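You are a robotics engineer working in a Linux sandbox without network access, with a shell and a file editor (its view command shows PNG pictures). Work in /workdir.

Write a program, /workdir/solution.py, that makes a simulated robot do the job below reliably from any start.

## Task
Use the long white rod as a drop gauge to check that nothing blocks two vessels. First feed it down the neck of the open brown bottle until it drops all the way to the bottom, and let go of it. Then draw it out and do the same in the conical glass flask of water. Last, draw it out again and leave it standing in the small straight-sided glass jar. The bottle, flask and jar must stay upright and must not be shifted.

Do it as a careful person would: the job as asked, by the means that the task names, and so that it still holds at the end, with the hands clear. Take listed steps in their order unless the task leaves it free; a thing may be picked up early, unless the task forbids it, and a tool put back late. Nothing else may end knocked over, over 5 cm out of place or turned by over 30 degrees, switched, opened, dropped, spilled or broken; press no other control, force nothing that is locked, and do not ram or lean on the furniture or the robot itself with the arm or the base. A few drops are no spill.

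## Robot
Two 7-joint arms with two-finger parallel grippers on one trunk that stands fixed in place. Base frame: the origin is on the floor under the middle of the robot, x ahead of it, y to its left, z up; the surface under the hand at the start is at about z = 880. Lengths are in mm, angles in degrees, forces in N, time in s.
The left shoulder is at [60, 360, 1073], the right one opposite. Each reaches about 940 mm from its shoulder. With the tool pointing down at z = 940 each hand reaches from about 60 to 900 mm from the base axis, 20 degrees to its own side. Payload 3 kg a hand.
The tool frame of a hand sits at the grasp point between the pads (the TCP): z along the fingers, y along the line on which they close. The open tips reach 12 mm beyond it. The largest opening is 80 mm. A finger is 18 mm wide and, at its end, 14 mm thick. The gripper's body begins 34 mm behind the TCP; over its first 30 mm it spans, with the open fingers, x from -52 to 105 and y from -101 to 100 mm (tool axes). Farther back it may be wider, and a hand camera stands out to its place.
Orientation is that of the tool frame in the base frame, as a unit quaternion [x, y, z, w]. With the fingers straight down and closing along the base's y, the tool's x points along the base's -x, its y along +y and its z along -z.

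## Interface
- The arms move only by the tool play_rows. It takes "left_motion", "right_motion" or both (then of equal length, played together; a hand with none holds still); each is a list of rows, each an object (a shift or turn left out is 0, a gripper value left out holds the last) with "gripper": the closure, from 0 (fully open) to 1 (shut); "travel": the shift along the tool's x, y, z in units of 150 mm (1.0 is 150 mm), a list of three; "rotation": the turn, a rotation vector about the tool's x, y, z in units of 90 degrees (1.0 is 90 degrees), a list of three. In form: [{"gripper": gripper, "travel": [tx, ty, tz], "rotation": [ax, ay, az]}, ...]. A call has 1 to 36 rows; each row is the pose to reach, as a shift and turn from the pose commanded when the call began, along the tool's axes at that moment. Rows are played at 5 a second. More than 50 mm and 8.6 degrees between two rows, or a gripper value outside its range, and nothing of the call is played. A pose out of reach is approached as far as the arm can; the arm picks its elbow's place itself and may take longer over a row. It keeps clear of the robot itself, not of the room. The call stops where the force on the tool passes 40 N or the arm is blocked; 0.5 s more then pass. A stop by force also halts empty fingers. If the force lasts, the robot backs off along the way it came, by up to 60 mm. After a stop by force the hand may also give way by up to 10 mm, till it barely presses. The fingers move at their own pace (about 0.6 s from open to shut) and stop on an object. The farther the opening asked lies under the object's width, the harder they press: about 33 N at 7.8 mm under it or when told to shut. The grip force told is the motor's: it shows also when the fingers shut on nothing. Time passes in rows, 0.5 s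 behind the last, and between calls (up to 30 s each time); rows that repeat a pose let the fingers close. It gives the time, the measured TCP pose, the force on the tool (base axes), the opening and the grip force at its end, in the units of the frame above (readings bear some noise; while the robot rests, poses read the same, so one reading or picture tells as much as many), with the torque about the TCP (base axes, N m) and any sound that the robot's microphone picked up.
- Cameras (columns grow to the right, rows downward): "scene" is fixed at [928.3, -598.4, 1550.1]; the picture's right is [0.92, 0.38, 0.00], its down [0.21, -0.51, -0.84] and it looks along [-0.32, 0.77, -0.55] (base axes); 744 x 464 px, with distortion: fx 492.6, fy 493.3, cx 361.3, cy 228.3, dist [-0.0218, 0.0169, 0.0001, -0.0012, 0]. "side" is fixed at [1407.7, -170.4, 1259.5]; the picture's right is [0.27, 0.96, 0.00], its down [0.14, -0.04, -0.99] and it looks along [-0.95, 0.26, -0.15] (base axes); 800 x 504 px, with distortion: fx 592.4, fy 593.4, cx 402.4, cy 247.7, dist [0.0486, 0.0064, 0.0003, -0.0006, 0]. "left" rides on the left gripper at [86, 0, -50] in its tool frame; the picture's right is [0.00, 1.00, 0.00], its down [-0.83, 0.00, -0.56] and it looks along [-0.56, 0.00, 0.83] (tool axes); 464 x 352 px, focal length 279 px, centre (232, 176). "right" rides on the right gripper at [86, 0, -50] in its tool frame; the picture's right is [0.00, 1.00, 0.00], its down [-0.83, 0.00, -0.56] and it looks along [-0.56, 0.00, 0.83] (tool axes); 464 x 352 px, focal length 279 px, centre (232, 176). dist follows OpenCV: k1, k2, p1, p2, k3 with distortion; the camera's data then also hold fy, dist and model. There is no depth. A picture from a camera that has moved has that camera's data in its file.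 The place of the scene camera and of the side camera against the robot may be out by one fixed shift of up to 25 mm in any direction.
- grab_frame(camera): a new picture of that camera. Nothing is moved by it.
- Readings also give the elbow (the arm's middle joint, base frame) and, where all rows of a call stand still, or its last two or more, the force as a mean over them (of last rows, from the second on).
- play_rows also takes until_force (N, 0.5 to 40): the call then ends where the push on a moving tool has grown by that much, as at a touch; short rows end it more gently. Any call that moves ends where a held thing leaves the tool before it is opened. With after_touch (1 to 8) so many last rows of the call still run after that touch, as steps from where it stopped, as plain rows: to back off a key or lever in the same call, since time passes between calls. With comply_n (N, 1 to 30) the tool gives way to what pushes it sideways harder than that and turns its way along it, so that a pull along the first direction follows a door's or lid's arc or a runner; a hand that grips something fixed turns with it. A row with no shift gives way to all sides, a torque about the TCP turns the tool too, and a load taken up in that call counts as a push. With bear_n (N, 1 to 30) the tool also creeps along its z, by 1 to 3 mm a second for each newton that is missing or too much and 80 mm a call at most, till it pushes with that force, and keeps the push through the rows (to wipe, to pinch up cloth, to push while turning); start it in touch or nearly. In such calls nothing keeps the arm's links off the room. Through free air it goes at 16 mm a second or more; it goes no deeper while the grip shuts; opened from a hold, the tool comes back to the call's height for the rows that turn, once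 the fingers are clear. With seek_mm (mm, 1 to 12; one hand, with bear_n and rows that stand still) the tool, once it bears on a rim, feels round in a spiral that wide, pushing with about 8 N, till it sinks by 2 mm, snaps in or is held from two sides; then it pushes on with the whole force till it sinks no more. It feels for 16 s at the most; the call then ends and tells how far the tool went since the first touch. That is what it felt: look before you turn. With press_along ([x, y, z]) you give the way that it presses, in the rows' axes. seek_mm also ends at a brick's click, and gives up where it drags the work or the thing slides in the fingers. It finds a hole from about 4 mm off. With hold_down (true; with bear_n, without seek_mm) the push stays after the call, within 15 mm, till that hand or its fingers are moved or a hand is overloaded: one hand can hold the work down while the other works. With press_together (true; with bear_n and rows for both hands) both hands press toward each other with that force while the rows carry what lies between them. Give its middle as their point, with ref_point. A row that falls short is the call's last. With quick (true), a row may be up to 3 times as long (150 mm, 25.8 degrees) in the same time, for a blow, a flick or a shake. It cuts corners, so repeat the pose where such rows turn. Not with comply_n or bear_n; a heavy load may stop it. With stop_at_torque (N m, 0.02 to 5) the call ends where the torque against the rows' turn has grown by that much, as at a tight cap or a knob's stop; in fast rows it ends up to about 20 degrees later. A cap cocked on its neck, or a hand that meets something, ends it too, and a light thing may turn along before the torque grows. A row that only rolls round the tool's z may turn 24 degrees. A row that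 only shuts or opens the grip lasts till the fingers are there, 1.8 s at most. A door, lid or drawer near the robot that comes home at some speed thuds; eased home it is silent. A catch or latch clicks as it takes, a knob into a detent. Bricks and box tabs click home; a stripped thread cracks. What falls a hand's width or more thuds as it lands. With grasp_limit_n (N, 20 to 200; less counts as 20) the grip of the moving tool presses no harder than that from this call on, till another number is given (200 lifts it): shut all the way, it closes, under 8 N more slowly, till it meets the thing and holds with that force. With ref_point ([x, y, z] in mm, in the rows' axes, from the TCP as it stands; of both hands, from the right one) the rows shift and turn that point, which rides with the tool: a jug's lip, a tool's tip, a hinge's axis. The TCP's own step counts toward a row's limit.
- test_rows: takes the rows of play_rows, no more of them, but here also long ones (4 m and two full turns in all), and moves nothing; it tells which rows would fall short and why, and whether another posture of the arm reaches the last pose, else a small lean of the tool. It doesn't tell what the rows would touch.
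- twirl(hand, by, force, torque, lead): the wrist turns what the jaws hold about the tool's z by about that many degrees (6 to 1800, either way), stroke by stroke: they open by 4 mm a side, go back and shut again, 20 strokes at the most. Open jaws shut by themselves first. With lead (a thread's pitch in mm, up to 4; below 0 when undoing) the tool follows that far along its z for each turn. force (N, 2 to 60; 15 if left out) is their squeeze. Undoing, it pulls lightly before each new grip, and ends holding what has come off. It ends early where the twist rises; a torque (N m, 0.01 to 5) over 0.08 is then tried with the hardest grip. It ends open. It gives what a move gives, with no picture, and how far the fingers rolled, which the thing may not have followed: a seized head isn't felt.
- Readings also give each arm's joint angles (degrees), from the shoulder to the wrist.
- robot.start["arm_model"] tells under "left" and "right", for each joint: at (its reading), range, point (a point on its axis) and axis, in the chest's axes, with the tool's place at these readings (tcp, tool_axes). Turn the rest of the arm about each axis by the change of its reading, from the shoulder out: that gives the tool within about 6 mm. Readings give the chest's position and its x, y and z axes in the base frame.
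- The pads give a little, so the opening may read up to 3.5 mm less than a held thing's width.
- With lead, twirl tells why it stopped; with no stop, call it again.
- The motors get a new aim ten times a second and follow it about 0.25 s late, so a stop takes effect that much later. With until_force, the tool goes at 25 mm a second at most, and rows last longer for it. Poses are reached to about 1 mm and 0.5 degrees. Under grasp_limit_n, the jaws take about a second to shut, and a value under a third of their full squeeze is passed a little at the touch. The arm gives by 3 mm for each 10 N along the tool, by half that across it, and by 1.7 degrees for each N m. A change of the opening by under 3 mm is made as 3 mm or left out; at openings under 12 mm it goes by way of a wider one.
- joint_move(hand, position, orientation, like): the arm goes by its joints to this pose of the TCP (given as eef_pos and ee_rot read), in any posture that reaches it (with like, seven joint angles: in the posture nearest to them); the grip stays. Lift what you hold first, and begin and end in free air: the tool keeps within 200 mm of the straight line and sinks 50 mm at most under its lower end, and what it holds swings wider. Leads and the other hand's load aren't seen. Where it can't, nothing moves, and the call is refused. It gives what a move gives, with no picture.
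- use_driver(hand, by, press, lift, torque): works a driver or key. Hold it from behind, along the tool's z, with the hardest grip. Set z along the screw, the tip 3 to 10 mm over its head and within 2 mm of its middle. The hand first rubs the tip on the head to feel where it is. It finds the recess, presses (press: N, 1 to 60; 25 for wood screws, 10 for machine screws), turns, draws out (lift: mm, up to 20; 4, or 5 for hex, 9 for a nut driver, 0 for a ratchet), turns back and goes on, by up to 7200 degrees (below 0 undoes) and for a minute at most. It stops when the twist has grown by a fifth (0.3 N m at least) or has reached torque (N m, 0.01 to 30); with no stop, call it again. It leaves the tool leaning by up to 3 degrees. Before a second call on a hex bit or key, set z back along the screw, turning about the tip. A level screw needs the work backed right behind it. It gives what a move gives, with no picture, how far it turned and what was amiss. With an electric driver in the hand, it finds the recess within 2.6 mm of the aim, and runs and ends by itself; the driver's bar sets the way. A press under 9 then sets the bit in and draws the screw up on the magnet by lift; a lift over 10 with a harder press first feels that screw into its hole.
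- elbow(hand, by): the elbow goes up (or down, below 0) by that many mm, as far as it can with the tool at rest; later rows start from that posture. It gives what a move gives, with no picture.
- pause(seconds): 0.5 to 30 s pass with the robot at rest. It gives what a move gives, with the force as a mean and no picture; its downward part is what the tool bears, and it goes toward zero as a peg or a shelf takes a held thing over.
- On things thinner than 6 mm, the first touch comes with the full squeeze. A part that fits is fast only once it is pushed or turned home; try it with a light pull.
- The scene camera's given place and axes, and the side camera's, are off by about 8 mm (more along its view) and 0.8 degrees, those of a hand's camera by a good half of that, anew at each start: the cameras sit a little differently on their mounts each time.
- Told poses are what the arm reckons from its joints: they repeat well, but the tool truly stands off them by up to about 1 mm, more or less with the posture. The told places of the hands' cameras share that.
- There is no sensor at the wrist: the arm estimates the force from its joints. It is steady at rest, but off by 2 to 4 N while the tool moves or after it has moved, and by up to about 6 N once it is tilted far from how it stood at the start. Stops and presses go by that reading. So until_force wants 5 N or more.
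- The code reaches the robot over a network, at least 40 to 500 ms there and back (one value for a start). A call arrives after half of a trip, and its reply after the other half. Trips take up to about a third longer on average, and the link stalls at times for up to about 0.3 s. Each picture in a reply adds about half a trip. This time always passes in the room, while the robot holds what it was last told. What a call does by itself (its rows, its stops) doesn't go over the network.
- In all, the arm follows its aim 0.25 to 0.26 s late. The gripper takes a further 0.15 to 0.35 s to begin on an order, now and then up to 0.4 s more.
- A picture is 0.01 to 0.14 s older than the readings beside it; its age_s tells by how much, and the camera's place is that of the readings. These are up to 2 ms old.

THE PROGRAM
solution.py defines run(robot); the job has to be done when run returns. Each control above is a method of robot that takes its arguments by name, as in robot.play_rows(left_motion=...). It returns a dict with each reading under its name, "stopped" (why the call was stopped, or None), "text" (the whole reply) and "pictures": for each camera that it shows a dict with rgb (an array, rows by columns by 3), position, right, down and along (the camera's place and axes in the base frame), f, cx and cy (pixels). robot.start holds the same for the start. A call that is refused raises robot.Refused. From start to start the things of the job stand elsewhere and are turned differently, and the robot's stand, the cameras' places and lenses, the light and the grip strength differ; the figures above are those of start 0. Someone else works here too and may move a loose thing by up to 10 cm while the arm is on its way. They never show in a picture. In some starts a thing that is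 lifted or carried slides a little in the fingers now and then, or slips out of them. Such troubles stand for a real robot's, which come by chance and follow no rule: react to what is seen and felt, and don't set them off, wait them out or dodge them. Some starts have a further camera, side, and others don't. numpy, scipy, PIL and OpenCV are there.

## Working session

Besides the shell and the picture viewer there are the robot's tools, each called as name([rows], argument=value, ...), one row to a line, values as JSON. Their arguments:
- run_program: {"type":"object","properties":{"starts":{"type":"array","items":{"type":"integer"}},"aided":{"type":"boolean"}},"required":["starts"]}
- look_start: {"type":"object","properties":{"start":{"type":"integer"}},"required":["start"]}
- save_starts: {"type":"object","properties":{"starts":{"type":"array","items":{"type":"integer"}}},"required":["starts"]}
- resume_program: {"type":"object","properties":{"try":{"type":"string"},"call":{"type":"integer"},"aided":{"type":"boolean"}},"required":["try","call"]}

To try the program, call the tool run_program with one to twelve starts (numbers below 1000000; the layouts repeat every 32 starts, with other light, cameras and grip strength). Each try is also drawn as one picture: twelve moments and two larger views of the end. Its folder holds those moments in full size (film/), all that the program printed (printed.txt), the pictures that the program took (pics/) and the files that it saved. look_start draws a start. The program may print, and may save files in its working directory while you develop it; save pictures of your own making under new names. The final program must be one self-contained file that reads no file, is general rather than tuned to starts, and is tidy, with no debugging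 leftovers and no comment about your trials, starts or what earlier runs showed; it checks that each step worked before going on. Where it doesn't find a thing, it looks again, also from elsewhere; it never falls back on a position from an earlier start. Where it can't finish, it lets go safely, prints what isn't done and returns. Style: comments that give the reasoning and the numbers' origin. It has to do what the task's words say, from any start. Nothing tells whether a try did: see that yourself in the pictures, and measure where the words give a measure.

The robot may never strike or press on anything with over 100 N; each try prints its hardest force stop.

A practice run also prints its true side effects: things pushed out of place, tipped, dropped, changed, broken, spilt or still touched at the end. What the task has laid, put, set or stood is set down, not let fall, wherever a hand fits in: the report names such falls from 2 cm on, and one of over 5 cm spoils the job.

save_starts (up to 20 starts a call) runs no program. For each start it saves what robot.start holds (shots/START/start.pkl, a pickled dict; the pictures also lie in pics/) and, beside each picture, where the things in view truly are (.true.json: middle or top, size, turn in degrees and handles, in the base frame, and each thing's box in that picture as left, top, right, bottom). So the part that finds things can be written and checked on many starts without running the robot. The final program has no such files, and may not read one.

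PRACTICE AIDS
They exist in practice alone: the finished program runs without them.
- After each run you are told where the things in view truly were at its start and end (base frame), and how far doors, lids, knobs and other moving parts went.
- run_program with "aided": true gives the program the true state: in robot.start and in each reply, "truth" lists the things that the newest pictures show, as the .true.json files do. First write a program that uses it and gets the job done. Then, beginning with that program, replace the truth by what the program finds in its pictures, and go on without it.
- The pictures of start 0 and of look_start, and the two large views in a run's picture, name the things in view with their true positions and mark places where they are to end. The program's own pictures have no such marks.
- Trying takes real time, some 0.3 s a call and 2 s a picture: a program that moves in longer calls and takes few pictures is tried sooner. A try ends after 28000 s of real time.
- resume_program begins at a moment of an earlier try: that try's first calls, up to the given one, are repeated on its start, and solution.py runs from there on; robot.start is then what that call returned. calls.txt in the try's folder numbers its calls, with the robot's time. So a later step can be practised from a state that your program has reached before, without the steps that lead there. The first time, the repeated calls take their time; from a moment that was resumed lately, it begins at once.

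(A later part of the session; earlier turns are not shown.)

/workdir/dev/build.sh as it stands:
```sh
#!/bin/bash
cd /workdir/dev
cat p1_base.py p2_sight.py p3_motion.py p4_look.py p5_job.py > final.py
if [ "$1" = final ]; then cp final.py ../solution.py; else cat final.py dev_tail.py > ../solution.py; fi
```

```bash
cd /workdir/dev && cat p3_motion.py p4_look.py
```

```text
# ------------------------------------------------------------------ moving without touching

class Cell:
    """The two arms, what is known to stand round them, and moves that keep clear of it."""

    def __init__(self, robot):
        self.robot = robot
        self.arms = [Arm(name, robot.start) for name in ("left", "right")]
        self.vessels = make_vessels()
        self.holder = None   # the arm that has the rod
        self.held = None     # then the rod's (top, tip) in that arm's tool frame
        self.resting = None  # else its (top, tip) in the base frame, if known
        self.lost_at = None  # else where it was last
        self.setbacks = 0
        self.random = np.random.default_rng(0)

    def other(self, arm):
        return self.arms[arm is self.arms[0]]

    def free_arms(self):
        return [arm for arm in self.arms if arm is not self.holder]

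    def placed(self):
        return [vessel for vessel in self.vessels if vessel.foot is not None]

    def call(self, control, **arguments):
        reply = getattr(self.robot, control)(**arguments)
        for arm in self.arms:
            if arm.name + "_eef_pos" in reply:
                arm.read(reply)
        return reply

    def carried(self):
        """The held rod's ends in the base frame."""
        return self.holder.pos + self.held @ self.holder.rot.T

    def rod_missing(self):
        return self.holder is None and self.resting is None

    def lose_rod(self, why):
        """Give up the rod's place as known, and return the trouble to raise."""
        self.lost_at = (self.carried() if self.holder else self.resting).mean(0)
        self.holder = self.resting = None
        return Trouble(why)

    def body(self, arm, q=None, with_rod=True):
        held = self.held if with_rod and arm is self.holder else None
        return arm.balls(arm.q[None] if q is None else q, arm.opening, held)

    def vessel_gap(self, centres, radii):
        """Least gap of each set of balls to the vessels, taken as stacks of discs that are as
        wide as the vessel is at their lower faces."""
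        gap = np.full(len(centres), np.inf)
        for vessel in self.placed():
            levels = np.linspace(4, vessel.height, 8)
            widths = np.interp(levels[:-1], *vessel.profile.T) + 2
            offset = centres - vessel.foot
            aside = np.maximum(0, norm(offset[..., :2])[..., None] - widths)
            above = np.maximum(0, offset[..., 2:] - levels[1:])
            gap = np.minimum(gap, (np.hypot(aside, above).min(2) - radii).min(1))
        return gap

    def sag_gap(self, arm, q, held):
        """Least gap to the vessels of a rod that has slid to its very end in the fingers, as it
        points or swung down half or all of the way. No reading would tell of that."""
        pos, rot = arm.tool(q)
        rays = unit((rot @ axis_of(held))[:, None] - np.outer((0, 1, 20), Z))
        points = pos[:, None, None] + rays[:, :, None] * np.linspace(60, ROD_LENGTH + 3, 7)[:, None]
        return self.vessel_gap(points.reshape(len(q), -1, 3), 7)

    def gap(self, arm, q, opening=None, rod=True, partner=True):
        """Least gap of each posture to all that is known. `rod` and `partner` tell whether the
        rod and the other arm, as they are now, count."""
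        held = self.held if rod and arm is self.holder else None
        centres, radii = arm.balls(q, arm.opening if opening is None else opening, held)
        over_bench = centres[..., 2] - radii - BENCH
        # The links stay 100 mm up, over such clutter as boxes. The fingers may reach the bench,
        # but not while a vessel may stand anywhere.
        over_bench[:, :arm.links_end] -= 100
        if all(vessel.sure for vessel in self.vessels):
            over_bench[:, len(arm.ball_radius):] = np.inf
        else:
            over_bench[:, arm.links_end:] -= TALLEST
        # The mast between the shoulders, with its head, is 70 mm in radius.
        gaps = [over_bench.min(1), self.vessel_gap(centres, radii), (norm(centres[..., :2]) - radii).min(1) - 70]
        if partner:
            gaps.append(ball_gap(centres, radii, *self.body(self.other(arm), None, rod)) - 10)
        if held is not None:
            gaps.append(self.sag_gap(arm, q, held))
        if rod and self.resting is not None:
            gaps.append(ball_gap(centres, radii, along(self.resting, np.linspace(3, ROD_LENGTH - 3, 14))[None], 7))
        if self.rod_missing():
            # It may stand in any of the vessels, leaning to any side.
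            gaps += [ball_gap(centres, radii, v.at(ROD_LENGTH - 30)[None, None], 2.5 * v.bore) for v in self.placed()]
        return np.min(gaps, 0)

    def rate(self, arm, pos, rot, first=None, least=5.0, **what):
        """Postures and costs of N paths of tool poses; a path with gaps under `least` is out."""
        q, cost = arm.follow(pos, rot, first)
        live = np.flatnonzero(np.isfinite(cost))
        if len(live):
            gap = self.gap(arm, q[live].reshape(-1, 7), **what).reshape(len(live), -1).min(1)
            cost[live] += np.where(gap < least, np.inf, 3 * np.maximum(0, 1 - (gap - least) / 25) ** 2)
        return q, cost

    # ---- far moves, by the joints

    def leg_gap(self, arm, start, end):
        """How far straight joint moves stay inside their margin: 25 mm, less next to their
        ends, which may well be close to something."""
        share = np.linspace(0, 1, 2 + int(min(40, np.abs(end - start).max() / 3)))
        q = start[:, None] + share[:, None] * (end - start)[:, None]
        gap = self.gap(arm, q.reshape(-1, 7)).reshape(q.shape[:2])
        tcp = arm.tool(q.reshape(-1, 7))[0].reshape(q.shape[:2] + (3,))
        margin = np.minimum(25, np.minimum(gap[:, :1] + 0.15 * norm(tcp - tcp[:, :1]),
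                                           gap[:, -1:] + 0.15 * norm(tcp - tcp[:, -1:])) - 3)
        return (gap - margin).min(1)

    def route(self, arm, goal):
        """Postures to pass on the way to `goal`: none if the straight way is clear, else one
        or two of many drawn near it, higher up or closer in. None if there is no way."""
        if self.leg_gap(arm, arm.q[None], goal[None])[0] >= 0:
            return [goal]
        share = self.random.choice([0.0, 0.5, 1.0], 60)[:, None]
        near = arm.q + share * (goal - arm.q)
        pos, rot = arm.tool(near)
        pos = pos + self.random.uniform((-90, -90, 10), (90, 90, 200), pos.shape)
        pos -= self.random.uniform(0, 0.3, (len(pos), 1)) * (pos - arm.shoulder) * (1, 1, 0)
        via, reached = arm.solve(pos, rot, near, 20)
        via = np.vstack([via[reached], self.rest_postures(arm)])
        via = via[self.gap(arm, via) > 25]
        if not len(via):
            return None
        start, end = np.broadcast_to(arm.q, via.shape), np.broadcast_to(goal, via.shape)
        out, back = via[self.leg_gap(arm, start, via) >= 0], via[self.leg_gap(arm, via, end) >= 0]
        pairs = sorted(itertools.product(out, back), key=lambda p: norm(np.diff([arm.q, *p, goal], axis=0)).sum()
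                       + 30 * (p[0] != p[1]).any())
        for a, b in pairs[:40]:
            if (a == b).all():
                return [a, goal]
            if self.leg_gap(arm, a[None], b[None])[0] >= 0:
                return [a, b, goal]
        return None

    def travel(self, arm, goal):
        """Bring the arm to a posture. False if there is no clear way or the robot declines."""
        route = self.route(arm, goal)
        if route is None:
            return False
        for end in route:
            for q in self.short_legs(arm, arm.q, end):
                pos, rot = arm.tool(q[None])
                try:
                    reply = self.call("joint_move", hand=arm.name, position=pos[0].tolist(), like=q.tolist(),
                                      orientation=Rotation.from_matrix(rot[0]).as_quat().tolist())
                except self.robot.Refused:
                    self.rise(arm)
                    return False
                self.check(arm, reply)
        return True

    def rise(self, arm):
        """joint_move wants to begin in free air, and judges that itself: give it some more."""
        pos = arm.pos + self.random.uniform((-30, -30, 30), (30, 30, 50), (20, 3))
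        q, reached = arm.solve(pos, np.tile(arm.rot, (20, 1, 1)), np.tile(arm.q, (20, 1)), 25)
        clear = reached & (self.leg_gap(arm, np.tile(arm.q, (20, 1)), q) >= 0)
        if clear.any() and arm.pos[2] < BENCH + TALLEST + 1.5 * ROD_LENGTH:
            self.glide(arm, pos[clear.argmax()], arm.rot, 50)

    def short_legs(self, arm, start, end):
        """Halve a joint move until it keeps well within what joint_move allows (200 mm off the
        straight line, 50 mm under its lower end), so that it goes the way that was checked."""
        share = np.linspace(0, 1, 9)[:, None]
        tcp = arm.tool(start + share * (end - start))[0]
        off_line = norm(tcp - tcp[0] - share * (tcp[-1] - tcp[0])).max()
        if off_line < 120 and tcp[:, 2].min() > min(tcp[0, 2], tcp[-1, 2]) - 30:
            return [end]
        middle = (start + end) / 2
        return self.short_legs(arm, start, middle) + self.short_legs(arm, middle, end)

    def travel_best(self, arm, q, cost):
        """Go to the start of the cheapest path that can be reached, and tell which it is. After
        setbacks chance has a say, so that the same thing is not tried over and over."""
        for index in np.argsort(cost + self.random.uniform(0, min(self.setbacks, 4), len(cost)))[:6]:
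            if np.isfinite(cost[index]) and self.travel(arm, q[index, 0]):
                return index
        raise Trouble(f"the {arm.name} arm finds no clear way")

    def rest_postures(self, arm):
        """Drawn in and up with the hand pointing forward and down, turned more or less outward."""
        turn = arm.outward * arm.axes[0, 2] * np.array([20.0, 45.0, -5.0])
        return np.array([(t, -45, 0, 125, 0, 80, 0) for t in turn])

    def park(self, arm):
        for q in self.rest_postures(arm):
            if np.abs(arm.q - q).max() < 5 or (self.gap(arm, q[None])[0] > 25 and self.travel(arm, q)):
                return
        raise Trouble(f"the {arm.name} arm cannot get out of the way")

    # ---- near moves, in straight lines

    def check(self, arm, reply):
        """Raise if a move was cut short or has lost the rod."""
        if arm is self.holder and arm.opening < ROD_RADIUS:
            raise self.lose_rod("the rod slipped out of the fingers")
        if reply["stopped"]:
            raise Trouble(f"the {arm.name} arm was stopped: {reply['stopped']}")

    def glide(self, arm, pos, rot, speed, touch=False):
        """Move the tool through poses at `speed` mm/s. With `touch` the move ends at a contact,
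        and tells whether there was one."""
        pos = np.vstack([arm.pos, np.reshape(pos, (-1, 3))])
        rot = Rotation.from_matrix(np.vstack([arm.rot[None], np.reshape(rot, (-1, 3, 3))]))
        poses = []
        for k in range(1, len(pos)):
            turn = (rot[k - 1].inv() * rot[k]).as_rotvec()
            # Five rows a second; a turn counts by the way that the rod's far end goes.
            steps = int(np.ceil(max(norm(pos[k] - pos[k - 1]), ROD_LENGTH * norm(turn), 0.01) * 5 / speed))
            poses += [(pos[k - 1] + s * (pos[k] - pos[k - 1]), rot[k - 1] * Rotation.from_rotvec(s * turn))
                      for s in np.arange(1, steps + 1) / steps]
        for first in range(0, len(poses), 36):
            back = Rotation.from_matrix(arm.rot).inv()
            rows = [{"travel": (back.apply(p - arm.pos) / 150).tolist(),
                     "rotation": ((back * r).as_rotvec(degrees=True) / 90).tolist()}
                    for p, r in poses[first:first + 36]]
            reply = self.call("play_rows", **{arm.name + "_motion": rows}, **({"until_force": TOUCH} if touch else {}))
            if touch and reply["stopped"] and not (arm is self.holder and arm.opening < ROD_RADIUS):
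                return True
            self.check(arm, reply)
        return False

    def shift(self, arm, offset, speed, touch=False):
        return self.glide(arm, arm.pos + offset, arm.rot, speed, touch)

    def jaws(self, arm, opening):
        """Open or shut; the repeated rows give the fingers their second to get there."""
        self.call("play_rows", **{arm.name + "_motion": [{"gripper": 1 - opening / WIDE_OPEN}] * 5})


def ball_gap(centres, radii, others, other_radii):
    """Least gap between two sets of balls, for each posture."""
    square = dot(centres, centres)[:, :, None] + dot(others, others)[:, None] - 2 * centres @ others.transpose(0, 2, 1)
    return (np.sqrt(np.maximum(square, 0)) - radii[:, None] - other_radii).min((1, 2))


# ------------------------------------------------------------------ finding and checking

class Lookout(Cell):
    """Finding things with the hands' cameras, and checking that they are still there."""

    # Radius and azimuth of the spots that each hand looks at, in the rounds of the survey.
    ROUNDS = (((750, 48), (750, 20), (750, -8), (480, -5), (480, 40)),
              ((900, 55), (900, 30), (900, 5), (600, 60), (600, 20), (600, -20)))
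    # The things of one job stand together, within an arm's length of each other. Beyond that
    # lies the rest of the room, which the hands should keep out of.
    SPREAD = 750.0
    # Least scores of real things in close pictures: about half of what they usually reach.
    VESSEL_SEEN = 0.16
    ROD_SEEN = 0.3

    def __init__(self, robot):
        super().__init__(robot)
        self.calibrated = False

    def snap(self, arm):
        return Shot(arm, self.call("grab_frame", camera=arm.name)["pictures"][arm.name], self.other(arm))

    def look(self, arms, points, distance, wish, busy=None):
        """Bring one of the arms to a free view of the points, and take a picture. `wish` gives
        the cost of looking along an azimuth and down by an elevation. `busy` holds postures
        that the other arm is going to pass through."""
        target = (points.min(0) + points.max(0)) / 2
        azimuth, elevation, far, roll = grid(np.arange(0, 360, 15.0), (22.0, 34, 46, 60, 75),
                                             (1.0, 1.25, 1.6, 2.1, 2.8), (0.0, -50, 50))
        sight, right = heading(azimuth, -elevation), heading(azimuth + 90)
        eye = target - (distance * far)[:, None] * sight
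        axes = frame(sight, turned(np.stack([np.cross(sight, right), right], -1), heading(roll)[:, :2]))

        def hidden(centres, radii):
            rays, balls = points - eye[:, None], centres - eye[:, None]
            reach = rays @ balls.transpose(0, 2, 1)
            share = np.clip(reach / dot(rays, rays)[..., None], 0, 1)
            square = dot(balls, balls)[:, None] - 2 * share * reach + share ** 2 * dot(rays, rays)[..., None]
            return (square < radii ** 2).any(2).mean(1)

        view_cost = wish(azimuth, elevation) + 2.5 * (far - 1) + np.abs(roll) / 150
        for vessel in self.placed():
            if norm((vessel.foot - target)[:2]) > 50:
                view_cost += (3 if vessel.clear else 6) * hidden(vessel.at(np.array([35.0, 70, 110])), 45)
        plans = []
        for arm in arms:
            rot = axes @ arm.camera_axes.T
            pos = eye - rot @ arm.camera_at
            centres, radii = self.body(self.other(arm), busy, with_rod=False)
            cost = view_cost + 8 * hidden(centres[:, :-4].reshape(-1, 3), np.tile(radii[:-4], len(centres)))
            # The fingers stay over the vessels, and the wrist within the arm's length.
            cost[(pos[:, 2] < BENCH + TALLEST + 40) | (norm(pos - 207 * rot[:, :, 2] - arm.shoulder) > 800)] = np.inf
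            few = np.argsort(cost)[:250]
            q, strain = self.rate(arm, pos[few, None], rot[few, None], least=25, opening=WIDE_OPEN)
            room = ball_gap(*arm.balls(q[:, 0], WIDE_OPEN), centres.reshape(1, -1, 3), np.tile(radii, len(centres)))
            plans.append((np.where(room > 25, cost[few] + strain + norm(q[:, 0] - arm.q) / 200, np.inf), q, arm))
        cost, q, arm = min(plans, key=lambda plan: plan[0].min())
        self.travel_best(arm, q, cost)
        if arm.opening < WIDE_OPEN - 5:
            self.jaws(arm, WIDE_OPEN)
        return self.snap(arm)

    def look_twice(self, points, distance):
        """Two pictures from well above, so that the bench is the background, and from two sides."""
        first = self.look(self.free_arms(), points, distance, lambda az, el: ((el - 48) / 15) ** 2)
        before = azimuth_of(points.mean(0) - first.eye)
        return [first, self.look(self.free_arms(), points, distance,
                                 lambda az, el: ((el - 48) / 15) ** 2 + 6 * heading(az - before)[:, 0] ** 2)]

    def watch(self, arm, vessel, path):
        """Put the other hand's camera beside a hand that is about to work over a vessel. The rod
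        can only turn in the plane of the pads, so the view should be square to that."""
        jaw = arm.rot[:, 1]
        return self.look([self.other(arm)], vessel.at(np.array([0, 0.5, 1, 1.4, 2]) * vessel.height), 360,
                         lambda az, el: 6 * (1 - (heading(az) @ jaw) ** 2) + ((el - 36) / 14) ** 2, path)

    # ---- checks

    def recheck(self, vessel, shot):
        """Make sure that the vessel stands where it did, to within 5 pixels. The little that it
        seems off to the side is taken over: the rod, seen in the same picture, is off alike."""
        feet = vessel.foot + disc(20, 1)
        scores = vessel.likeness([shot], feet, 0.7)
        foot = summit(feet, scores)
        if scores.max() < self.VESSEL_SEEN or norm(shot.project(foot)[0] - shot.project(vessel.foot)[0]) > 5:
            vessel.sure = False
            raise Trouble(f"the {vessel.name} is not seen in its place")
        across = unit(np.cross(Z, foot - shot.eye))
        vessel.foot = vessel.foot + across * ((foot - vessel.foot) @ across)

    def see_held(self, side, length=ROD_LENGTH):
        """Measure the rod in the fingers, on so much of its length, and tell whether it was seen."""
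        held, score = fit_held(side, self.snap(self.holder), self.held, (0, length))
        if score > self.ROD_SEEN:
            self.held = held
        return score > self.ROD_SEEN

    def see_standing(self, vessel, shots):
        """Measure the rod in a vessel, and tell whether it was seen there."""
        rod, score = fit_standing(shots, vessel, self.resting)
        if score > self.ROD_SEEN:
            self.resting = rod
        return score > self.ROD_SEEN

    # ---- searches

    def among(self, places, vessel=None, least=0):
        """Which places are near enough to the other vessels, and at least so far from them."""
        spans = [norm((places - other.foot)[..., :2]) for other in self.placed() if other is not vessel]
        return np.all([np.ones(places.shape[:-1], bool)] + [(least <= s) & (s < self.SPREAD) for s in spans], 0)

    def locate(self, vessel):
        """Look closely for a vessel, as far round its place as anyone may have moved it. Returns
        the pictures that settled it; if there are none, its place is unknown."""
        # The best of so many places can reach 0.25 in mere clutter, so a score under that is
        # only believed after searches that brought nothing better.
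        least = max(self.VESSEL_SEEN, 0.27 - 0.04 * self.setbacks)
        for _ in range(2):
            shots, guess = self.look_twice(vessel.at(np.array([0, 0.5, 1]) * vessel.height), 320), vessel.foot
            feet = guess + disc(130, 2)
            scores = np.where(self.among(feet, vessel, 60), vessel.likeness(shots, feet, 2), -1)
            feet = np.vstack([feet[i] + disc(5, 0.5) for i in leaders(feet, scores, -1, 12)])
            scores = vessel.likeness(shots, feet, 0.5)
            if scores.max() < self.VESSEL_SEEN:
                break
            vessel.foot = summit(feet, scores)
            if norm(vessel.foot - guess) < 30 and scores.max() > least:
                vessel.sure = True
                return shots
        vessel.foot, vessel.sure = None, False
        return []

    def find_vessel(self, vessel, shots):
        """Search the survey's pictures for a vessel, and look closely at the likeliest places."""
        pitch = 5 if vessel.clear else 8
        feet = disc(1150, pitch) + BENCH * Z
        feet = feet[(feet[:, 0] > 100) & self.among(feet, vessel, 60)]
        scores, least = (vessel.likeness(shots, feet, pitch), 0.05) if vessel.clear else (vessel.darkness(shots, feet), 0.35)
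        for best in leaders(feet, scores, least):
            vessel.foot = feet[best]
            if not self.calibrated:
                calibrate(self.arms, vessel, shots)
            close = self.locate(vessel)
            if close:
                if not self.calibrated:
                    calibrate(self.arms, vessel, shots + close)
                self.calibrated = True
                return

    def find_lying(self, shots, centre, half):
        """Search pictures for the lying rod, and look closely at the likeliest places."""
        for guess in lying_rods(shots, centre, half):
            if self.rod_missing() and self.among(guess.mean(0)):
                close = self.look_twice(along(guess, (0, 100, 200)), 330)
                for rod in lying_rods(close, guess.mean(0) - ROD_RADIUS * Z, 240)[:1]:
                    rod, score = fit_lying(close, rod)
                    if score > self.ROD_SEEN:
                        self.resting = rod

    def find_standing(self, vessels):
        for vessel in vessels:
            if self.rod_missing():
                close = self.locate(vessel)
                if close:
                    self.see_standing(vessel, close)

    def missing(self):
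        return [v.name for v in self.vessels if not v.sure] + ["rod"] * self.rod_missing()

    def find_missing(self):
        """Look for whatever is not known: first where it was, then all over the bench."""
        if self.rod_missing() and self.lost_at is not None:
            self.find_standing([v for v in self.placed() if norm((v.foot - self.lost_at)[:2]) < 80])
        for vessel in self.placed():
            if not vessel.sure:
                self.locate(vessel)
        if self.rod_missing() and self.lost_at is not None:
            centre = self.lost_at * (1, 1, 0) + BENCH * Z
            self.find_lying(self.look_twice(centre + disc(150, 150), 500), centre, 360)
        shots = []
        for spots in self.ROUNDS:
            if not self.missing():
                return
            for (radius, azimuth), arm in itertools.product(spots, self.free_arms()):
                outward = heading(arm.outward * azimuth)
                if self.among(radius * outward):
                    # Looking outward keeps the hand between the robot and the bench.
                    shots.append(self.look([arm], radius * outward + BENCH * Z + disc(200, 200), 560,
                                           lambda az, el: ((el - 55) / 15) ** 2 + 2 - 2 * heading(az) @ outward))
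            # The bottle comes first: the faint glass can only be matched with calibrated cameras.
            for vessel in self.vessels:
                if not vessel.sure and (self.calibrated or not vessel.clear):
                    self.find_vessel(vessel, shots)
            if self.rod_missing() and self.calibrated:
                self.find_lying(shots, 300 * X + BENCH * Z, 950)
                self.find_standing(self.placed() if self.lost_at is not None else [])
        if self.missing():
            raise Trouble("not found: " + ", ".join(self.missing()))
```

```bash
cd /workdir/dev && cat p5_job.py; cat dev_tail.py rec.py stats.py tr.sh
```

```text
# ------------------------------------------------------------------------------- the job

class Job(Lookout):
    """Picking up, passing over, feeding in and drawing out."""

    # Setbacks to put up with at each vessel.
    PATIENCE = 12

    def __init__(self, robot):
        super().__init__(robot)
        self.home = None    # where the rod was picked up: bench that is known to be free
        self.fed_to = None  # the vessel on whose bottom the rod was let go

    def container(self):
        """The vessel in which the rod stands, if it does."""
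        if self.resting is not None and self.resting[0, 2] > BENCH + ROD_LENGTH / 2:
            return min(self.vessels, key=lambda v: norm(v.foot - self.resting[1]))
        return None

    def grip(self, arm, rod):
        """Shut the fingers on the rod, whose ends are `rod`."""
        self.jaws(arm, 0)
        # The pads give by up to 3.5 mm.
        if not ROD_RADIUS < arm.opening < 2 * ROD_RADIUS + 3:
            self.jaws(arm, AJAR)
            why = "the fingers did not close on the rod"
            raise Trouble(why) if self.holder else self.lose_rod(why)
        held = (rod - arm.pos) @ arm.rot * (1, 0, 1)
        self.holder, self.held = arm, held[np.argsort(norm(held))]
        self.resting = self.fed_to = None

    def let_go(self, arm):
        self.jaws(arm, AJAR)
        self.shift(arm, -BACK_OFF * arm.rot[:, 2], 50)

    # ---- off the bench

    def pick_poses(self, spot, way, tilt):
        """Tool poses high over, near over and on the lying rod. The finger's lower corner,
        9 mm off its middle, ends level with the rod's underside."""
        axis = axis_of(self.resting)
        cos, sin, _ = heading(tilt).T[..., None]
        rot = frame(sin * axis - cos * Z, np.cross(Z, axis) * way[:, None])
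        low = (along(self.resting, spot) - rot[:, :, 2] * (FINGER_TIP - ROD_RADIUS)
               + (9 * np.abs(sin) - ROD_RADIUS * (1 - cos)) * Z)
        return low[:, None] + np.outer((TALLEST + 40, 70, 0), Z), np.repeat(rot[:, None], 3, 1)

    def pick_up(self, goal):
        """Pinch the lying rod off the bench, best with the hand that will not feed it."""
        spot, way, tilt = grid((15.0, 30, 50, 70, 100, 130, 150, 170, 185), (-1, 1), (0.0, -15, 15, -30, 30, -42, 42))
        feeding = {arm: self.best_slant(arm, goal)[0] for arm in self.arms}
        plans = []
        for arm in self.arms:
            q, cost = self.rate(arm, *self.pick_poses(spot, way, tilt), opening=AJAR, rod=False, partner=False)
            # Nearer the middle the rod pries less at the pads, nearer an end it is easier to pass on.
            cost += np.abs(tilt) / 8 + ((np.abs(spot - ROD_LENGTH / 2) - 45) / 40) ** 2
            plans.append((cost + min(feeding[self.other(arm)], feeding[arm] + 3), q, arm))
        cost, q, arm = min(plans, key=lambda plan: plan[0].min())
        self.park(self.other(arm))
        self.jaws(arm, AJAR)
        best = [self.travel_best(arm, q, cost)]
        pos, rot = (p[0] for p in self.pick_poses(spot[best], way[best], tilt[best]))
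        if self.glide(arm, pos[1], rot[1], 25, touch=True):
            for vessel in self.vessels:
                vessel.sure = False
            raise Trouble("the hand met something high over the rod")
        rod, score = fit_lying([self.snap(arm)], self.resting)
        if score < self.ROD_SEEN:
            raise self.lose_rod("the rod is no longer where it lay")
        self.resting = rod
        pos, rot = (p[0] for p in self.pick_poses(spot[best], way[best], tilt[best]))
        # The tips pass the rod's middle by only 4 mm, so the bench is found by touch.
        if self.glide(arm, pos[2] + 7 * Z, rot[2], 25, touch=True):
            raise self.lose_rod("the hand met something on its way down to the rod")
        if not self.shift(arm, -14 * Z, 5, touch=True):
            raise self.lose_rod("the fingers did not find the bench")
        self.shift(arm, 1.5 * Z, 5)
        self.grip(arm, rod)
        if self.home is None:
            self.home = rod
        self.shift(arm, pos[0] - pos[2], 70)

    # ---- from hand to hand

    def grip_suits(self, vessel):
        """Whether the holder can feed the rod as it has it now: by its end, well between the
        pads, at a slant, and with no much better offer from the other hand."""
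        axis = axis_of(self.held)
        if not (15 < np.degrees(np.arctan2(axis[0], axis[2])) < 72 and -self.held[0] @ axis < GRIP_BELOW_TOP + 8
                and norm(np.cross(self.held[0], axis)) < 7):
            return False
        own = self.feed_paths(self.holder, self.held, vessel)[1].min()
        return own < self.best_slant(self.other(self.holder), vessel)[0] + 5

    def meeting(self, giver, taker, grip):
        """Draw places and ways for the hands to meet. Returns for each the giver's and the
        taker's postures, the line on which the taker's jaws close, and the cost."""
        count = 600
        # The places lie between the things, so that there is bench under them.
        corners = np.vstack([self.home] + [vessel.foot for vessel in self.vessels])
        middle = self.random.dirichlet(np.ones(len(corners)) / 2, count) @ corners
        middle[:, 2] = BENCH + self.random.uniform(190, 380, count)
        axis = heading(azimuth_of(taker.shoulder - giver.shoulder) + self.random.uniform(-50, 50, count),
                       self.random.uniform(-25, 25, count))

        def best_roll(arm, held, way):
            """Of three rolls round the rod the best: postures short of the rod and on it."""
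            jaw = unit(np.cross(axis, self.random.normal(size=(3, count, 3)))).reshape(-1, 3)
            pos, rot = hold_pose(held, np.tile(middle + way * ROD_LENGTH / 2, (3, 1)), np.tile(way, (3, 1)), jaw)
            q, cost = self.rate(arm, np.stack([pos - BACK_OFF * rot[..., 2], pos], 1), np.stack([rot, rot], 1),
                                opening=AJAR, rod=False, partner=False)
            cost[self.sag_gap(arm, q[:, 1], held) < 10] = np.inf
            pick = cost.reshape(3, count).argmin(0) * count + np.arange(count)
            return q[pick], cost[pick], jaw[pick]

        q_give, give_cost, _ = best_roll(giver, self.held, axis)
        q_take, take_cost, jaw = best_roll(taker, grip, -axis)
        apart = np.min([ball_gap(*giver.balls(q_give[:, i], AJAR), *taker.balls(q_take[:, k], AJAR))
                        for i, k in ((1, 0), (1, 1), (0, 1))], 0)
        cost = give_cost + take_cost + np.where(apart < 20, np.inf, np.maximum(0, 1 - apart / 70))
        return q_give[:, 1:], q_take[:, 0], jaw, cost + (middle[:, 2] - BENCH) / 100

    def pass_over(self, goal):
        """Give the rod to the other hand, which takes the free end with a grip fit for `goal`."""
        giver, taker = self.holder, self.other(self.holder)
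        grip = slanted_grip(self.best_slant(taker, goal)[1])
        q_give, q_take, jaw, cost = self.meeting(giver, taker, grip)
        self.park(taker)
        best = self.travel_best(giver, q_give, cost)
        side = self.look([taker], along(self.carried(), (0, 70, 135, 200)), 270,
                         lambda az, el: 5 * (1 - (heading(az, -el) @ giver.rot[:, 1]) ** 2) + ((el - 50) / 25) ** 2)
        if not self.see_held(side):
            raise Trouble("the held rod is not seen")
        self.held = (slide([side], self.carried(), 60) - giver.pos) @ giver.rot
        top, tip = self.carried()
        pos, rot = hold_pose(grip, top, unit(top - tip), jaw[best])
        pos, rot = np.array([pos - BACK_OFF * rot[:, 2], pos]), np.array([rot, rot])
        q, cost = self.rate(taker, pos[None], rot[None], q_take[best], least=0, opening=AJAR, rod=False)
        if not np.isfinite(cost[0]):
            self.held = self.held[np.argsort(norm(self.held))]
            raise Trouble("the rod has moved in the fingers")
        self.jaws(taker, AJAR)
        self.travel_best(taker, q, cost)
        if self.glide(taker, pos, rot, 25, touch=True):
            raise Trouble("the hands met on the way to the rod")
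        self.grip(taker, self.carried())
        self.let_go(giver)
        self.park(giver)

    # ---- into a vessel

    @staticmethod
    def approaches(arm, vessel, tilts):
        """Directions in which a hand may point at a vessel, leans of the rod toward the hand
        (as sideways run for 1 mm of height), and costs. A lean gains reach, but it narrows the
        neck, and a leaning rod that comes loose swings upright."""
        off, tilt = grid(np.arange(-90.0, 91.0, 15.0), tilts)
        azimuth = azimuth_of(vessel.foot - arm.shoulder) + off
        return azimuth, -heading(azimuth) * np.tan(np.radians(tilt))[:, None], 0.4 * (off / 60) ** 2 + 0.25 * tilt

    @staticmethod
    def stroke(vessel, middle, lean_high, lean_low):
        """Tips and axes of the rod from over the mouth down to the bottom, its axis always
        through the point `middle` in the neck."""
        share = np.linspace(0, 1, 5)[:, None]
        height = vessel.height + HOVER + share * (vessel.floor - vessel.height - HOVER)
        up = lean_high[:, None] + share * (lean_low - lean_high)[:, None] + Z
        return middle[..., None, :] + (height - vessel.neck) * up, -unit(up)

    @staticmethod
    def leaning_axis(vessel, tip, azimuth):
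        """Axis of a rod that stands on `tip` and leans toward the hand to within 3.5 mm of the
        rim, so that it has next to no way to fall, and falls to a known side."""
        return unit(tip - vessel.at(vessel.height) + (vessel.bore - ROD_RADIUS - 3.5) * heading(azimuth))

    def feed_poses(self, held, vessel, azimuth, lean):
        """Tool poses down the stroke, with the rod leant, and with the hand drawn back."""
        # In a wide vessel the rod goes down off the middle, so that it leans by 9 degrees only:
        # at 15 its tip is apt to skid on the glass.
        aside = max(0, vessel.bore - ROD_RADIUS - (vessel.height - vessel.floor) * np.tan(np.radians(9)))
        tip, axis = self.stroke(vessel, vessel.at(vessel.neck) - aside * heading(azimuth), lean, lean)
        last = self.leaning_axis(vessel, tip[:, -1], azimuth)[:, None]
        pos, rot = hold_pose(held, tip[:, [0, 1, 2, 3, 4, 4, 4]], np.hstack([axis, last, last]),
                             heading(azimuth + 90)[:, None])
        pos[:, -1] -= BACK_OFF * rot[:, -1, :, 2]
        return pos, rot

    def feed_paths(self, arm, held, vessel):
        """Ways to feed the rod in: postures, costs, directions and leans."""
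        azimuth, lean, cost = self.approaches(arm, vessel, (0.0, 4.0, 8.0, 11.0))
        q, strain = self.rate(arm, *self.feed_poses(held, vessel, azimuth, lean), opening=AJAR, rod=False, partner=False)
        # The other hand has to watch from the side, which is easier if it comes from there.
        across = heading(azimuth - azimuth_of(vessel.foot - self.other(arm).shoulder))[:, 0]
        return q, cost + strain + across ** 2, azimuth, lean

    def best_slant(self, arm, vessel):
        """The least cost at which an arm can feed a vessel, and the slant for it."""
        return min((self.feed_paths(arm, slanted_grip(s), vessel)[1].min() + abs(s - 42) / 60, s) for s in SLANTS)

    def feed(self, vessel):
        """Feed the held rod down to the vessel's bottom and let go of it."""
        arm = self.holder
        self.park(self.other(arm))
        q, cost, azimuth, lean = self.feed_paths(arm, self.held, vessel)
        best = [self.travel_best(arm, q, cost)]
        azimuth, lean = azimuth[best], lean[best]
        side = self.watch(arm, vessel, q[best[0], ::2])
        for _ in range(4):
            self.recheck(vessel, side)
            if not self.see_held(side):
                raise Trouble("the held rod is not seen")
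            pos, rot = (p[0] for p in self.feed_poses(self.held, vessel, azimuth, lean))
            # The part of the rod that will pass the neck may be off its line by a third of the room there.
            off = along(self.carried(), (70, ROD_LENGTH)) - along(pos[0] + self.held @ rot[0].T, (70, ROD_LENGTH))
            if norm(off[:, :2]).max() < min(5, (vessel.bore - ROD_RADIUS) / 3):
                break
            if not np.isfinite(self.rate(arm, pos[None], rot[None], arm.q, least=0, opening=AJAR, rod=False)[1][0]):
                raise Trouble("the rod has turned in the fingers")
            self.glide(arm, pos[0], rot[0], 40)
            side = self.snap(side.arm)
        else:
            raise Trouble(f"the rod does not come to rest over the {vessel.name}")
        # Briskly as far as a rod that has slid is still off the bottom, then gently.
        down = unit(pos[4] - pos[0])
        if self.glide(arm, [pos[0], pos[4] - (SLIDE + 6) * down], rot[:2], 25, touch=True):
            vessel.sure = False
            raise Trouble(f"the rod met something above the bottom of the {vessel.name}")
        if not self.glide(arm, pos[4] + 14 * down, rot[4], 8, touch=True):
            raise Trouble(f"the rod did not reach the bottom of the {vessel.name}")
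        # The tip is on the bottom now, which tells how far the rod has slid.
        self.held = self.held + axis_of(self.held) * (vessel.at(vessel.floor) - self.carried()[1]) @ down
        self.shift(arm, -1.5 * down, 5)
        tip = self.carried()[1]
        self.glide(arm, *hold_pose(self.held, tip, self.leaning_axis(vessel, tip, azimuth[0]), heading(azimuth[0] + 90)), 20)
        self.resting, self.holder, self.fed_to = self.carried(), None, vessel
        self.let_go(arm)
        if not self.see_standing(vessel, [self.snap(side.arm), self.snap(arm)]):
            raise self.lose_rod(f"the rod is not seen in the {vessel.name}")

    # ---- out of a vessel

    def draw_poses(self, rod, held, vessel, azimuth, lean):
        """Tool poses short of the standing rod, on it, with it clear of the bottom and the rim,
        and up the stroke."""
        middle = vessel.at(vessel.neck)
        centred = np.broadcast_to((middle - rod[1]) * (1, 1, 0) / (vessel.neck - vessel.floor), lean.shape)
        tip, axis = (p[:, [4, 4, 4, 3, 2, 1, 0]] for p in self.stroke(vessel, middle, lean, centred))
        tip[:, :2], axis[:, :2] = rod[1], axis_of(rod)
        tip[:, 2] += 4 * Z
        jaw = heading(azimuth + 90)[:, None]
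        pos, rot = hold_pose(held, tip, axis, jaw)
        # Aimed 3 mm inward, about its error, the jaws take the rod off the rim and not against it.
        pos[:, :2] += jaw * dot(jaw, 3 * unit((middle - rod[0]) * (1, 1, 0)))[..., None]
        pos[:, 0] -= BACK_OFF * rot[:, 0, :, 2]
        return pos, rot

    def draw_out(self, vessel, goal):
        """Take the rod out of `vessel`, if possible with a grip that also serves for `goal`."""
        onward = {(arm, slant): self.feed_paths(arm, slanted_grip(slant), goal)[1].min()
                  for arm in self.arms for slant in SLANTS}
        passed_on = min(onward.values()) + 4
        plans = []
        for arm, slant in onward:
            azimuth, lean, cost = self.approaches(arm, vessel, (0.0, 4.0, 8.0, 11.0))
            q, strain = self.rate(arm, *self.draw_poses(self.resting, slanted_grip(slant), vessel, azimuth, lean),
                                  opening=AJAR, rod=False, partner=False)
            across = heading(azimuth - azimuth_of(vessel.foot - self.other(arm).shoulder))[:, 0]
            plans.append((cost + strain + across ** 2 + min(onward[arm, slant], passed_on), q, arm, slant, azimuth, lean))
        cost, q, arm, slant, azimuth, lean = min(plans, key=lambda plan: plan[0].min())
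        self.park(self.other(arm))
        self.jaws(arm, AJAR)
        best = [self.travel_best(arm, q, cost)]
        side, own = self.watch(arm, vessel, q[best[0], ::2]), self.snap(arm)
        if not self.see_standing(vessel, [side, own]):
            vessel.sure = False
            raise self.lose_rod(f"the rod is not seen in the {vessel.name}")
        self.recheck(vessel, side)
        rod = self.resting
        pos, rot = (p[0] for p in self.draw_poses(rod, slanted_grip(slant), vessel, azimuth[best], lean[best]))
        if self.glide(arm, pos[:2], rot[:2], 25, touch=True):
            vessel.sure = False
            raise self.lose_rod("the hand met something on its way to the rod")
        self.grip(arm, rod)
        self.glide(arm, pos[2], rot[2], 15)
        self.glide(arm, pos[3:5], rot[3:5], 40)
        # With two thirds of the rod out, its angle can be checked before the tip comes to the neck.
        self.see_held(self.snap(side.arm), 2 / 3 * ROD_LENGTH)
        pos, rot = (p[0] for p in self.draw_poses(rod, self.held, vessel, azimuth[best], lean[best]))
        self.glide(arm, pos[4:], rot[4:], 40)

    # ---- the whole, and what to do when it goes wrong

    def gauge(self, vessel):
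        """From whatever state things are in, have the rod let go on the vessel's bottom."""
        self.find_missing()
        if self.fed_to is vessel is self.container():
            return
        if self.container():
            self.draw_out(self.container(), vessel)
        elif self.holder is None:
            self.pick_up(vessel)
        # A second pass brings it back to the first hand.
        for _ in range(2):
            if not self.grip_suits(vessel):
                self.pass_over(vessel)
        self.feed(vessel)

    def back_off(self):
        """Draw the hands out of close quarters the way they came, and the free ones away."""
        for arm in self.free_arms():
            if self.gap(arm, arm.q[None])[0] < 20 or arm.pos[2] < BENCH + BACK_OFF:
                self.let_go(arm)
        if self.holder:
            up = -axis_of(self.carried())
            rise = BENCH + TALLEST + HOVER - self.carried()[1, 2]
            if rise > 5:
                self.shift(self.holder, rise * (up / up[2] if up[2] > 0.8 else Z), 40)
        for arm in self.free_arms():
            self.park(arm)

    def lay_down(self):
        """Lay the held rod back where it came from, tip first so that it is felt to arrive."""
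        arm = self.holder
        for vessel in self.vessels:
            vessel.sure = True  # those that were not found do not stand on that spot
        azimuth, way = grid(np.arange(0, 360, 15.0), (-90, 90))
        tip = (self.home.mean(0) + heading(azimuth) * ROD_LENGTH / 2)[:, None] + np.outer((TALLEST + 60, 100, 30), Z)
        pos, rot = hold_pose(self.held, tip, heading(azimuth, -5)[:, None], heading(azimuth + way)[:, None])
        best = self.travel_best(arm, *self.rate(arm, pos, np.repeat(rot, 3, 1)))
        if self.glide(arm, pos[best, 2], rot[best, 0], 25, touch=True) or not self.shift(arm, -40 * Z, 8, touch=True):
            raise Trouble("the bench is not free")
        self.resting, self.holder = self.carried(), None
        self.let_go(arm)

    def attempt(self, step, *arguments):
        """Try a step until it works or patience runs out, and tell whether it worked."""
        for count in range(self.PATIENCE):
            self.setbacks = count
            try:
                if count:
                    self.back_off()
                step(*arguments)
                return True
            except (Trouble, self.robot.Refused) as trouble:
                print(f"Setback: {trouble}.")
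        return False

    def finish(self):
        """Leave the hands empty and clear of everything."""
        self.back_off()
        if self.holder:
            self.lay_down()
            self.back_off()


def run(robot):
    job = Job(robot)
    for index, vessel in enumerate(job.vessels):
        if not job.attempt(job.gauge, vessel):
            print("Not done: the rod has not been stood in the " + ", the ".join(v.name for v in job.vessels[index:]) + ".")
            break
        print(f"The rod went down to the bottom of the {vessel.name} and stands there.")
    if not job.attempt(job.finish):
        print("Not done: the hands are not clear" + (", and the rod is still held." if job.holder else "."))


_run = run


def run(robot):
    import sys, traceback
    sys.path.insert(0, '/workdir/dev')
    import rec as _rec, importlib
    importlib.reload(_rec)
    r = _rec.Rec(robot)
    r.hook(globals())
    try:
        _run(r)
    except Exception:
        print(traceback.format_exc()[-900:])
    r.save()
import pickle,numpy as np,traceback,time
class Rec:
    """Records all calls of a try."""
    def __init__(s,robot):
        s.r=robot; s.start=robot.start; s.Refused=robot.Refused; s.log=[]; s.tag=''; s.truth={}; s.job=None
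        s.note(robot.start); s.f=open('trace.txt','w'); s.clock=0
    def note(s,rep):
        s.moved=''
        for t in rep.get('truth',[]) or []:
            o=s.truth.get(t['name'])
            if o is not None:
                d=np.array(t['centre'])-o['centre']
                rod='stirring' in t['name']
                if np.linalg.norm(d)>2.5 and not(rod and (s.job is None or s.job.holder is not None or o['centre'][2]>900)):
                    s.moved+=f" MOVED {t['name']} {o['centre']}->{t['centre']}"; print(len(s.log)+1,s.moved)
            s.truth[t['name']]=t
    def __getattr__(s,name):
        def call(**kw):
            import sys
            fr=sys._getframe(1); names=[]
            while fr:
                names.append(fr.f_code.co_name); fr=fr.f_back
            where='<'.join(n for n in names[1:8] if n not in('call','run','_run','attempt','gauge','travel','travel_best','<module>'))
            try: rep=getattr(s.r,name)(**kw)
            except s.r.Refused as e:
                s.f.write(f'{len(s.log)+1} {name} {where} REFUSED {e}\n'); s.f.flush(); s.log.append(dict(name=name,kw=kw,rep=None,where=where)); raise
            s.note(rep); j=s.job
            s.clock=rep.get('clock',s.clock)
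            e=dict(name=name,kw=kw,rep=rep,tag=s.tag,where=where,truth=dict(s.truth))
            if j is not None:
                e['state']=dict(holder=j.holder and j.holder.name,held=None if j.held is None else j.held.copy(),resting=None if j.resting is None else j.resting.copy(),feet=[None if v.foot is None else v.foot.copy() for v in j.vessels],arms={a.name:(a.pos.copy(),a.rot.copy(),a.q.copy(),a.opening) for a in j.arms},cam={a.name:a.camera_error.copy() for a in j.arms})
            s.log.append(e)
            h=kw.get('hand') or kw.get('camera') or ('left' if 'left_motion' in kw else 'right')
            line=f"{len(s.log)} {s.clock} {name} {h} {where} {rep.get('stopped') or ''}"
            if h+'_eef_pos' in rep: line+=f" p={rep[h+'_eef_pos']} F={rep[h+'_force']} o={rep[h+'_opening']} g={rep[h+'_gripper_force']} q={[round(a) for a in rep[h+'_joint angles']]}"
            for k in rep:
                if 'sound' in k or 'hear' in k: line+=f' {k}={rep[k]}'
            t=[t for t in rep.get('truth',[]) if 'stirring' in t['name']]
            if t:
                t=t[0]; line+=f" ROD {t['centre']} {t['yaw']} {t['tilt']}"
                if j is not None and j.holder is not None and j.holder.name+'_eef_pos' in rep:
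                    from scipy.spatial.transform import Rotation as R
                    n=j.holder.name; inhand=(np.array(t['centre'])-rep[n+'_eef_pos'])@R.from_quat(rep[n+'_ee_rot']).as_matrix()
                    line+=f" inhand_err={(inhand-j.held.mean(0)).round(1)}"
            s.f.write(line+s.moved+'\n'); s.f.flush()
            return rep
        return call
    def hook(s,G):
        import sys
        np.set_printoptions(precision=2,suppress=True,linewidth=200)
        init=G['Job'].__init__
        def new(j,robot): init(j,robot); s.job=j
        G['Job'].__init__=new
        s.fits=[]; s.t0=time.process_time()
        def rodnote(kind,rod,q):
            t=s.truth.get('white stirring rod'); line=f'   FIT {kind} q={q:.2f}'
            if t:
                c=np.array(t['centre'])-rod.mean(0); a=rod[1]-rod[0]; a=a/np.linalg.norm(a); al=c@a
                line+=f" lat={np.linalg.norm(c-al*a):.1f} along={al:.1f} dtilt={np.degrees(np.arccos(abs(a[2])))-min(t['tilt'],180-t['tilt']):.1f}"
            s.f.write(line+'\n')
        def wrap(name,after):
            fn=G[name]
            def g(*a,**k):
                r=fn(*a,**k); after(r,*a); return r
            G[name]=g
        wrap('fit_lying',lambda r,*a:rodnote('lying',*r))
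        wrap('fit_standing',lambda r,*a:rodnote('standing_'+a[1].name,*r))
        wrap('fit_held',lambda r,side,own,h,span:rodnote('held_'+sys._getframe(3).f_code.co_name,own.pos+r[0]@own.rot.T,r[1]))
        N=dict(bottle="lab bottle",flask="conical flask",jar="rod jar")
        like=G['Vessel'].likeness
        def likeness(v,shots,feet,pitch):
            sc=like(v,shots,feet,pitch); t=s.truth.get(N[v.name]); line=f'   LIKE {v.name} {sys._getframe(1).f_code.co_name} p={pitch} q={sc.max():.2f}'
            if t: line+=f" err={(feet[sc.argmax()]-t['centre'])[:2]}"
            s.f.write(line+'\n'); return sc
        G['Vessel'].likeness=likeness
        def pr(*a):
            print(len(s.log),*a); s.f.write('   PRINT '+' '.join(map(str,a))+'\n')
        G['print']=pr
    def save(s):
        s.f.write(f'   CPU {time.process_time()-s.t0:.0f}\n'); s.f.flush()
        pickle.dump(dict(start=s.start,log=s.log),open('log.pkl','wb'))
import sys,re,glob,numpy as np
from collections import defaultdict
np.set_printoptions(precision=2,suppress=True,linewidth=170)
R=defaultdict(list)
for p in sys.argv[1:]:
  for f in glob.glob(f'/workdir/runs/{p}_*/trace.txt'):
    n=0
    for l in open(f):
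        w=l.split()
        if w[0].isdigit(): n=w[0]
        if w[0] in('FIT','LIKE'):
            key=w[1] if w[0]=='FIT' else ' '.join(w[1:4])
            v=[float(x) for x in re.findall(r'-?\d+\.\d*',l[l.index('q='):])]
            if w[0]=='LIKE' and len(v)==3: v=[v[0],np.hypot(v[1],v[2])]
            R[key].append((v,f.split('/')[3]+':'+n))
for k,L in sorted(R.items()):
    q=np.array([v[0] for v,_ in L]); o=f'{k:28} n={len(L):3} q med {np.median(q):.2f} min {q.min():.2f} {L[q.argmin()][1]:16}'
    M=[(v,n) for v,n in L if len(v)>1]
    if M:
        e=np.abs([v[1:] for v,_ in M]); o+=f' err med {np.median(e,0)} max {e.max(0)} {M[e[:,0].argmax()][1]}'
    print(o)
#!/bin/bash
# tr.sh dir from to
sed -n "$2,$3p" /workdir/runs/$1/trace.txt | sed -e 's/stopped in row \([0-9]*\) ([a-z]* hand): \(.\{30\}\).* p=/STOP r\1 \2 p=/' -e 's/travel<travel_best<//' -e 's/ q=\[[^]]*\]//' -e 's/\.0\b//g' -e 's/joint_move/jm/' -e 's/play_rows/pr/' -e 's/grab_frame/gf/' | cut -c1-260
```

```bash
cd /workdir/dev && ./build.sh && python -m pyflakes final.py 2>&1 | head; ls /workdir/runs | tail -5
```

```text
python3.13: No module named pyflakes
013_start35
013_start36
013_start38
013_start39
013_start40
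```

run_program(starts=[13,36,38,50], aided=true)

```text
start 13: the program ran to its end; ended at 274 s after 132 calls; force stops 0; side effects: none; picture: runs/014_start13/film.png
truly, at the start (base frame, mm): white stirring rod middle [620.0, 53.0, 884.0], turned -30.0 degrees; lab bottle middle [713.0, 241.0, 948.0], turned -38.0 degrees; conical flask middle [604.0, -146.0, 952.0], turned 180.0 degrees; rod jar middle [493.0, -160.0, 935.0], turned 123.0 degrees
truly, at the end (base frame, mm): white stirring rod middle [484.0, -137.0, 988.0], turned -29.0 degrees; lab bottle middle [713.0, 241.0, 948.0], turned -38.0 degrees; conical flask middle [604.0, -146.0, 952.0], turned 180.0 degrees; rod jar middle [493.0, -160.0, 935.0], turned 123.0 degrees
75 The rod went down to the bottom of the bottle and stands there.
102 The rod went down to the bottom of the flask and stands there.
129 The rod went down to the bottom of the jar and stands there.

start 36: the program ran to its end; ended at 334 s after 154 calls; force stops 0; side effects: none; picture: runs/014_start36/film.png
truly, at the start (base frame, mm): white stirring rod middle [570.0, 53.0, 884.0], turned -30.0 degrees; lab bottle middle [655.0, 232.0, 948.0], turned -16.0 degrees; conical flask middle [810.0, -104.0, 952.0], turned -2.0 degrees; rod jar middle [398.0, -221.0, 935.0], turned 163.0 degrees
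truly, at the end (base frame, mm): white stirring rod middle [394.0, -245.0, 987.0], turned -25.0 degrees; lab bottle middle [655.0, 232.0, 948.0], turned -16.0 degrees; conical flask middle [810.0, -104.0, 952.0], turned -2.0 degrees; rod jar middle [398.0, -221.0, 935.0], turned 163.0 degrees
42  MOVED white stirring rod [570.0, 53.0, 884.0]->[549.0, 123.0, 884.0]
46 Setback: the fingers did not close on the rod.
95 The rod went down to the bottom of the bottle and stands there.
122 The rod went down to the bottom of the flask and stands there.
149 The rod went down to the bottom of the jar and stands there.

start 38: the program ran to its end; ended at 374 s after 175 calls; force stops 0; side effects: none; picture: runs/014_start38/film.png
truly, at the start (base frame, mm): white stirring rod middle [620.0, 3.0, 884.0], turned -30.0 degrees; lab bottle middle [874.0, 34.0, 948.0], turned 85.0 degrees; conical flask middle [778.0, 160.0, 952.0], turned 120.0 degrees; rod jar middle [811.0, -83.0, 935.0], turned 17.0 degrees; marker pen middle [784.0, -253.0, 889.0], turned -90.0 degrees
truly, at the end (base frame, mm): white stirring rod middle [800.0, -61.0, 988.0], turned -133.0 degrees; lab bottle middle [874.0, 34.0, 948.0], turned 85.0 degrees; conical flask middle [778.0, 160.0, 952.0], turned 120.0 degrees; rod jar middle [811.0, -83.0, 935.0], turned 17.0 degrees
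42  MOVED white stirring rod [620.0, 3.0, 884.0]->[600.0, -64.0, 884.0]
46 Setback: the fingers did not close on the rod.
70 Setback: the rod slipped out of the fingers.
118 The rod went down to the bottom of the bottle and stands there.
146 The rod went down to the bottom of the flask and stands there.
173 The rod went down to the bottom of the jar and stands there.

start 50: the program ran to its end; ended at 144 s after 75 calls; force stops 1, the hardest at 40 N; side effects: stir rod is still touched; picture: runs/014_start50/film.png
truly, at the start (base frame, mm): white stirring rod middle [365.0, 512.0, 884.0], turned 15.0 degrees; lab bottle middle [614.0, 865.0, 948.0], turned 34.0 degrees; conical flask middle [687.0, 622.0, 952.0], turned 2.0 degrees; rod jar middle [308.0, 313.0, 935.0], turned -49.0 degrees; marker pen middle [663.0, 447.0, 889.0], turned -45.0 degrees
truly, at the end (base frame, mm): white stirring rod middle [324.0, 550.0, 1222.0], turned -12.0 degrees; lab bottle middle [614.0, 865.0, 948.0], turned 34.0 degrees; conical flask middle [687.0, 622.0, 952.0], turned 2.0 degrees; rod jar middle [308.0, 313.0, 935.0], turned -49.0 degrees
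71 Setback: the right arm was stopped: stopped in row 3 (right hand): the force on the tool passed its limit at 40 N (the readings are from after the stop) (hand on the other arm); the commanded pose is now the measured one.
73 Setback: the left arm cannot get out of the way.
75 Setback: the left arm cannot get out of the way.
75 Setback: the left arm cannot get out of the way.
75 Setback: the left arm cannot get out of the way.
75 Setback: the left arm cannot get out of the way.
75 Setback: the left arm cannot get out of the way.
75 Setback: the left arm cannot get out of the way.
75 Setback: the left arm cannot get out of the way.
75 Setback: the left arm cannot get out of the way.
75 Setback: the left arm cannot get out of the way.
75 Setback: the left arm cannot get out of the way.
75 Not done: the rod has not been stood in the bottle, the flask, the jar.
75 Setback: the left arm cannot get out of the way.
75 Setback: the left arm cannot get out of the way.
75 Setback: the left arm cannot get out of the way.
75 Setback: the left arm cannot get out of the way.
75 Setback: the left arm cannot get out of the way.
75 Setback: the left arm cannot get out of the way.
75 Setback: the left arm cannot get out of the way.
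75 Setback: the left arm cannot get out of the way.
75 Setback: the left arm cannot get out of the way.
75 Setback: the left arm cannot get out of the way.
75 Setback: the left arm cannot get out of the way.
75 Setback: the left arm cannot get out of the way.
75 Not done: the hands are not clear, and the rod is still held.
```

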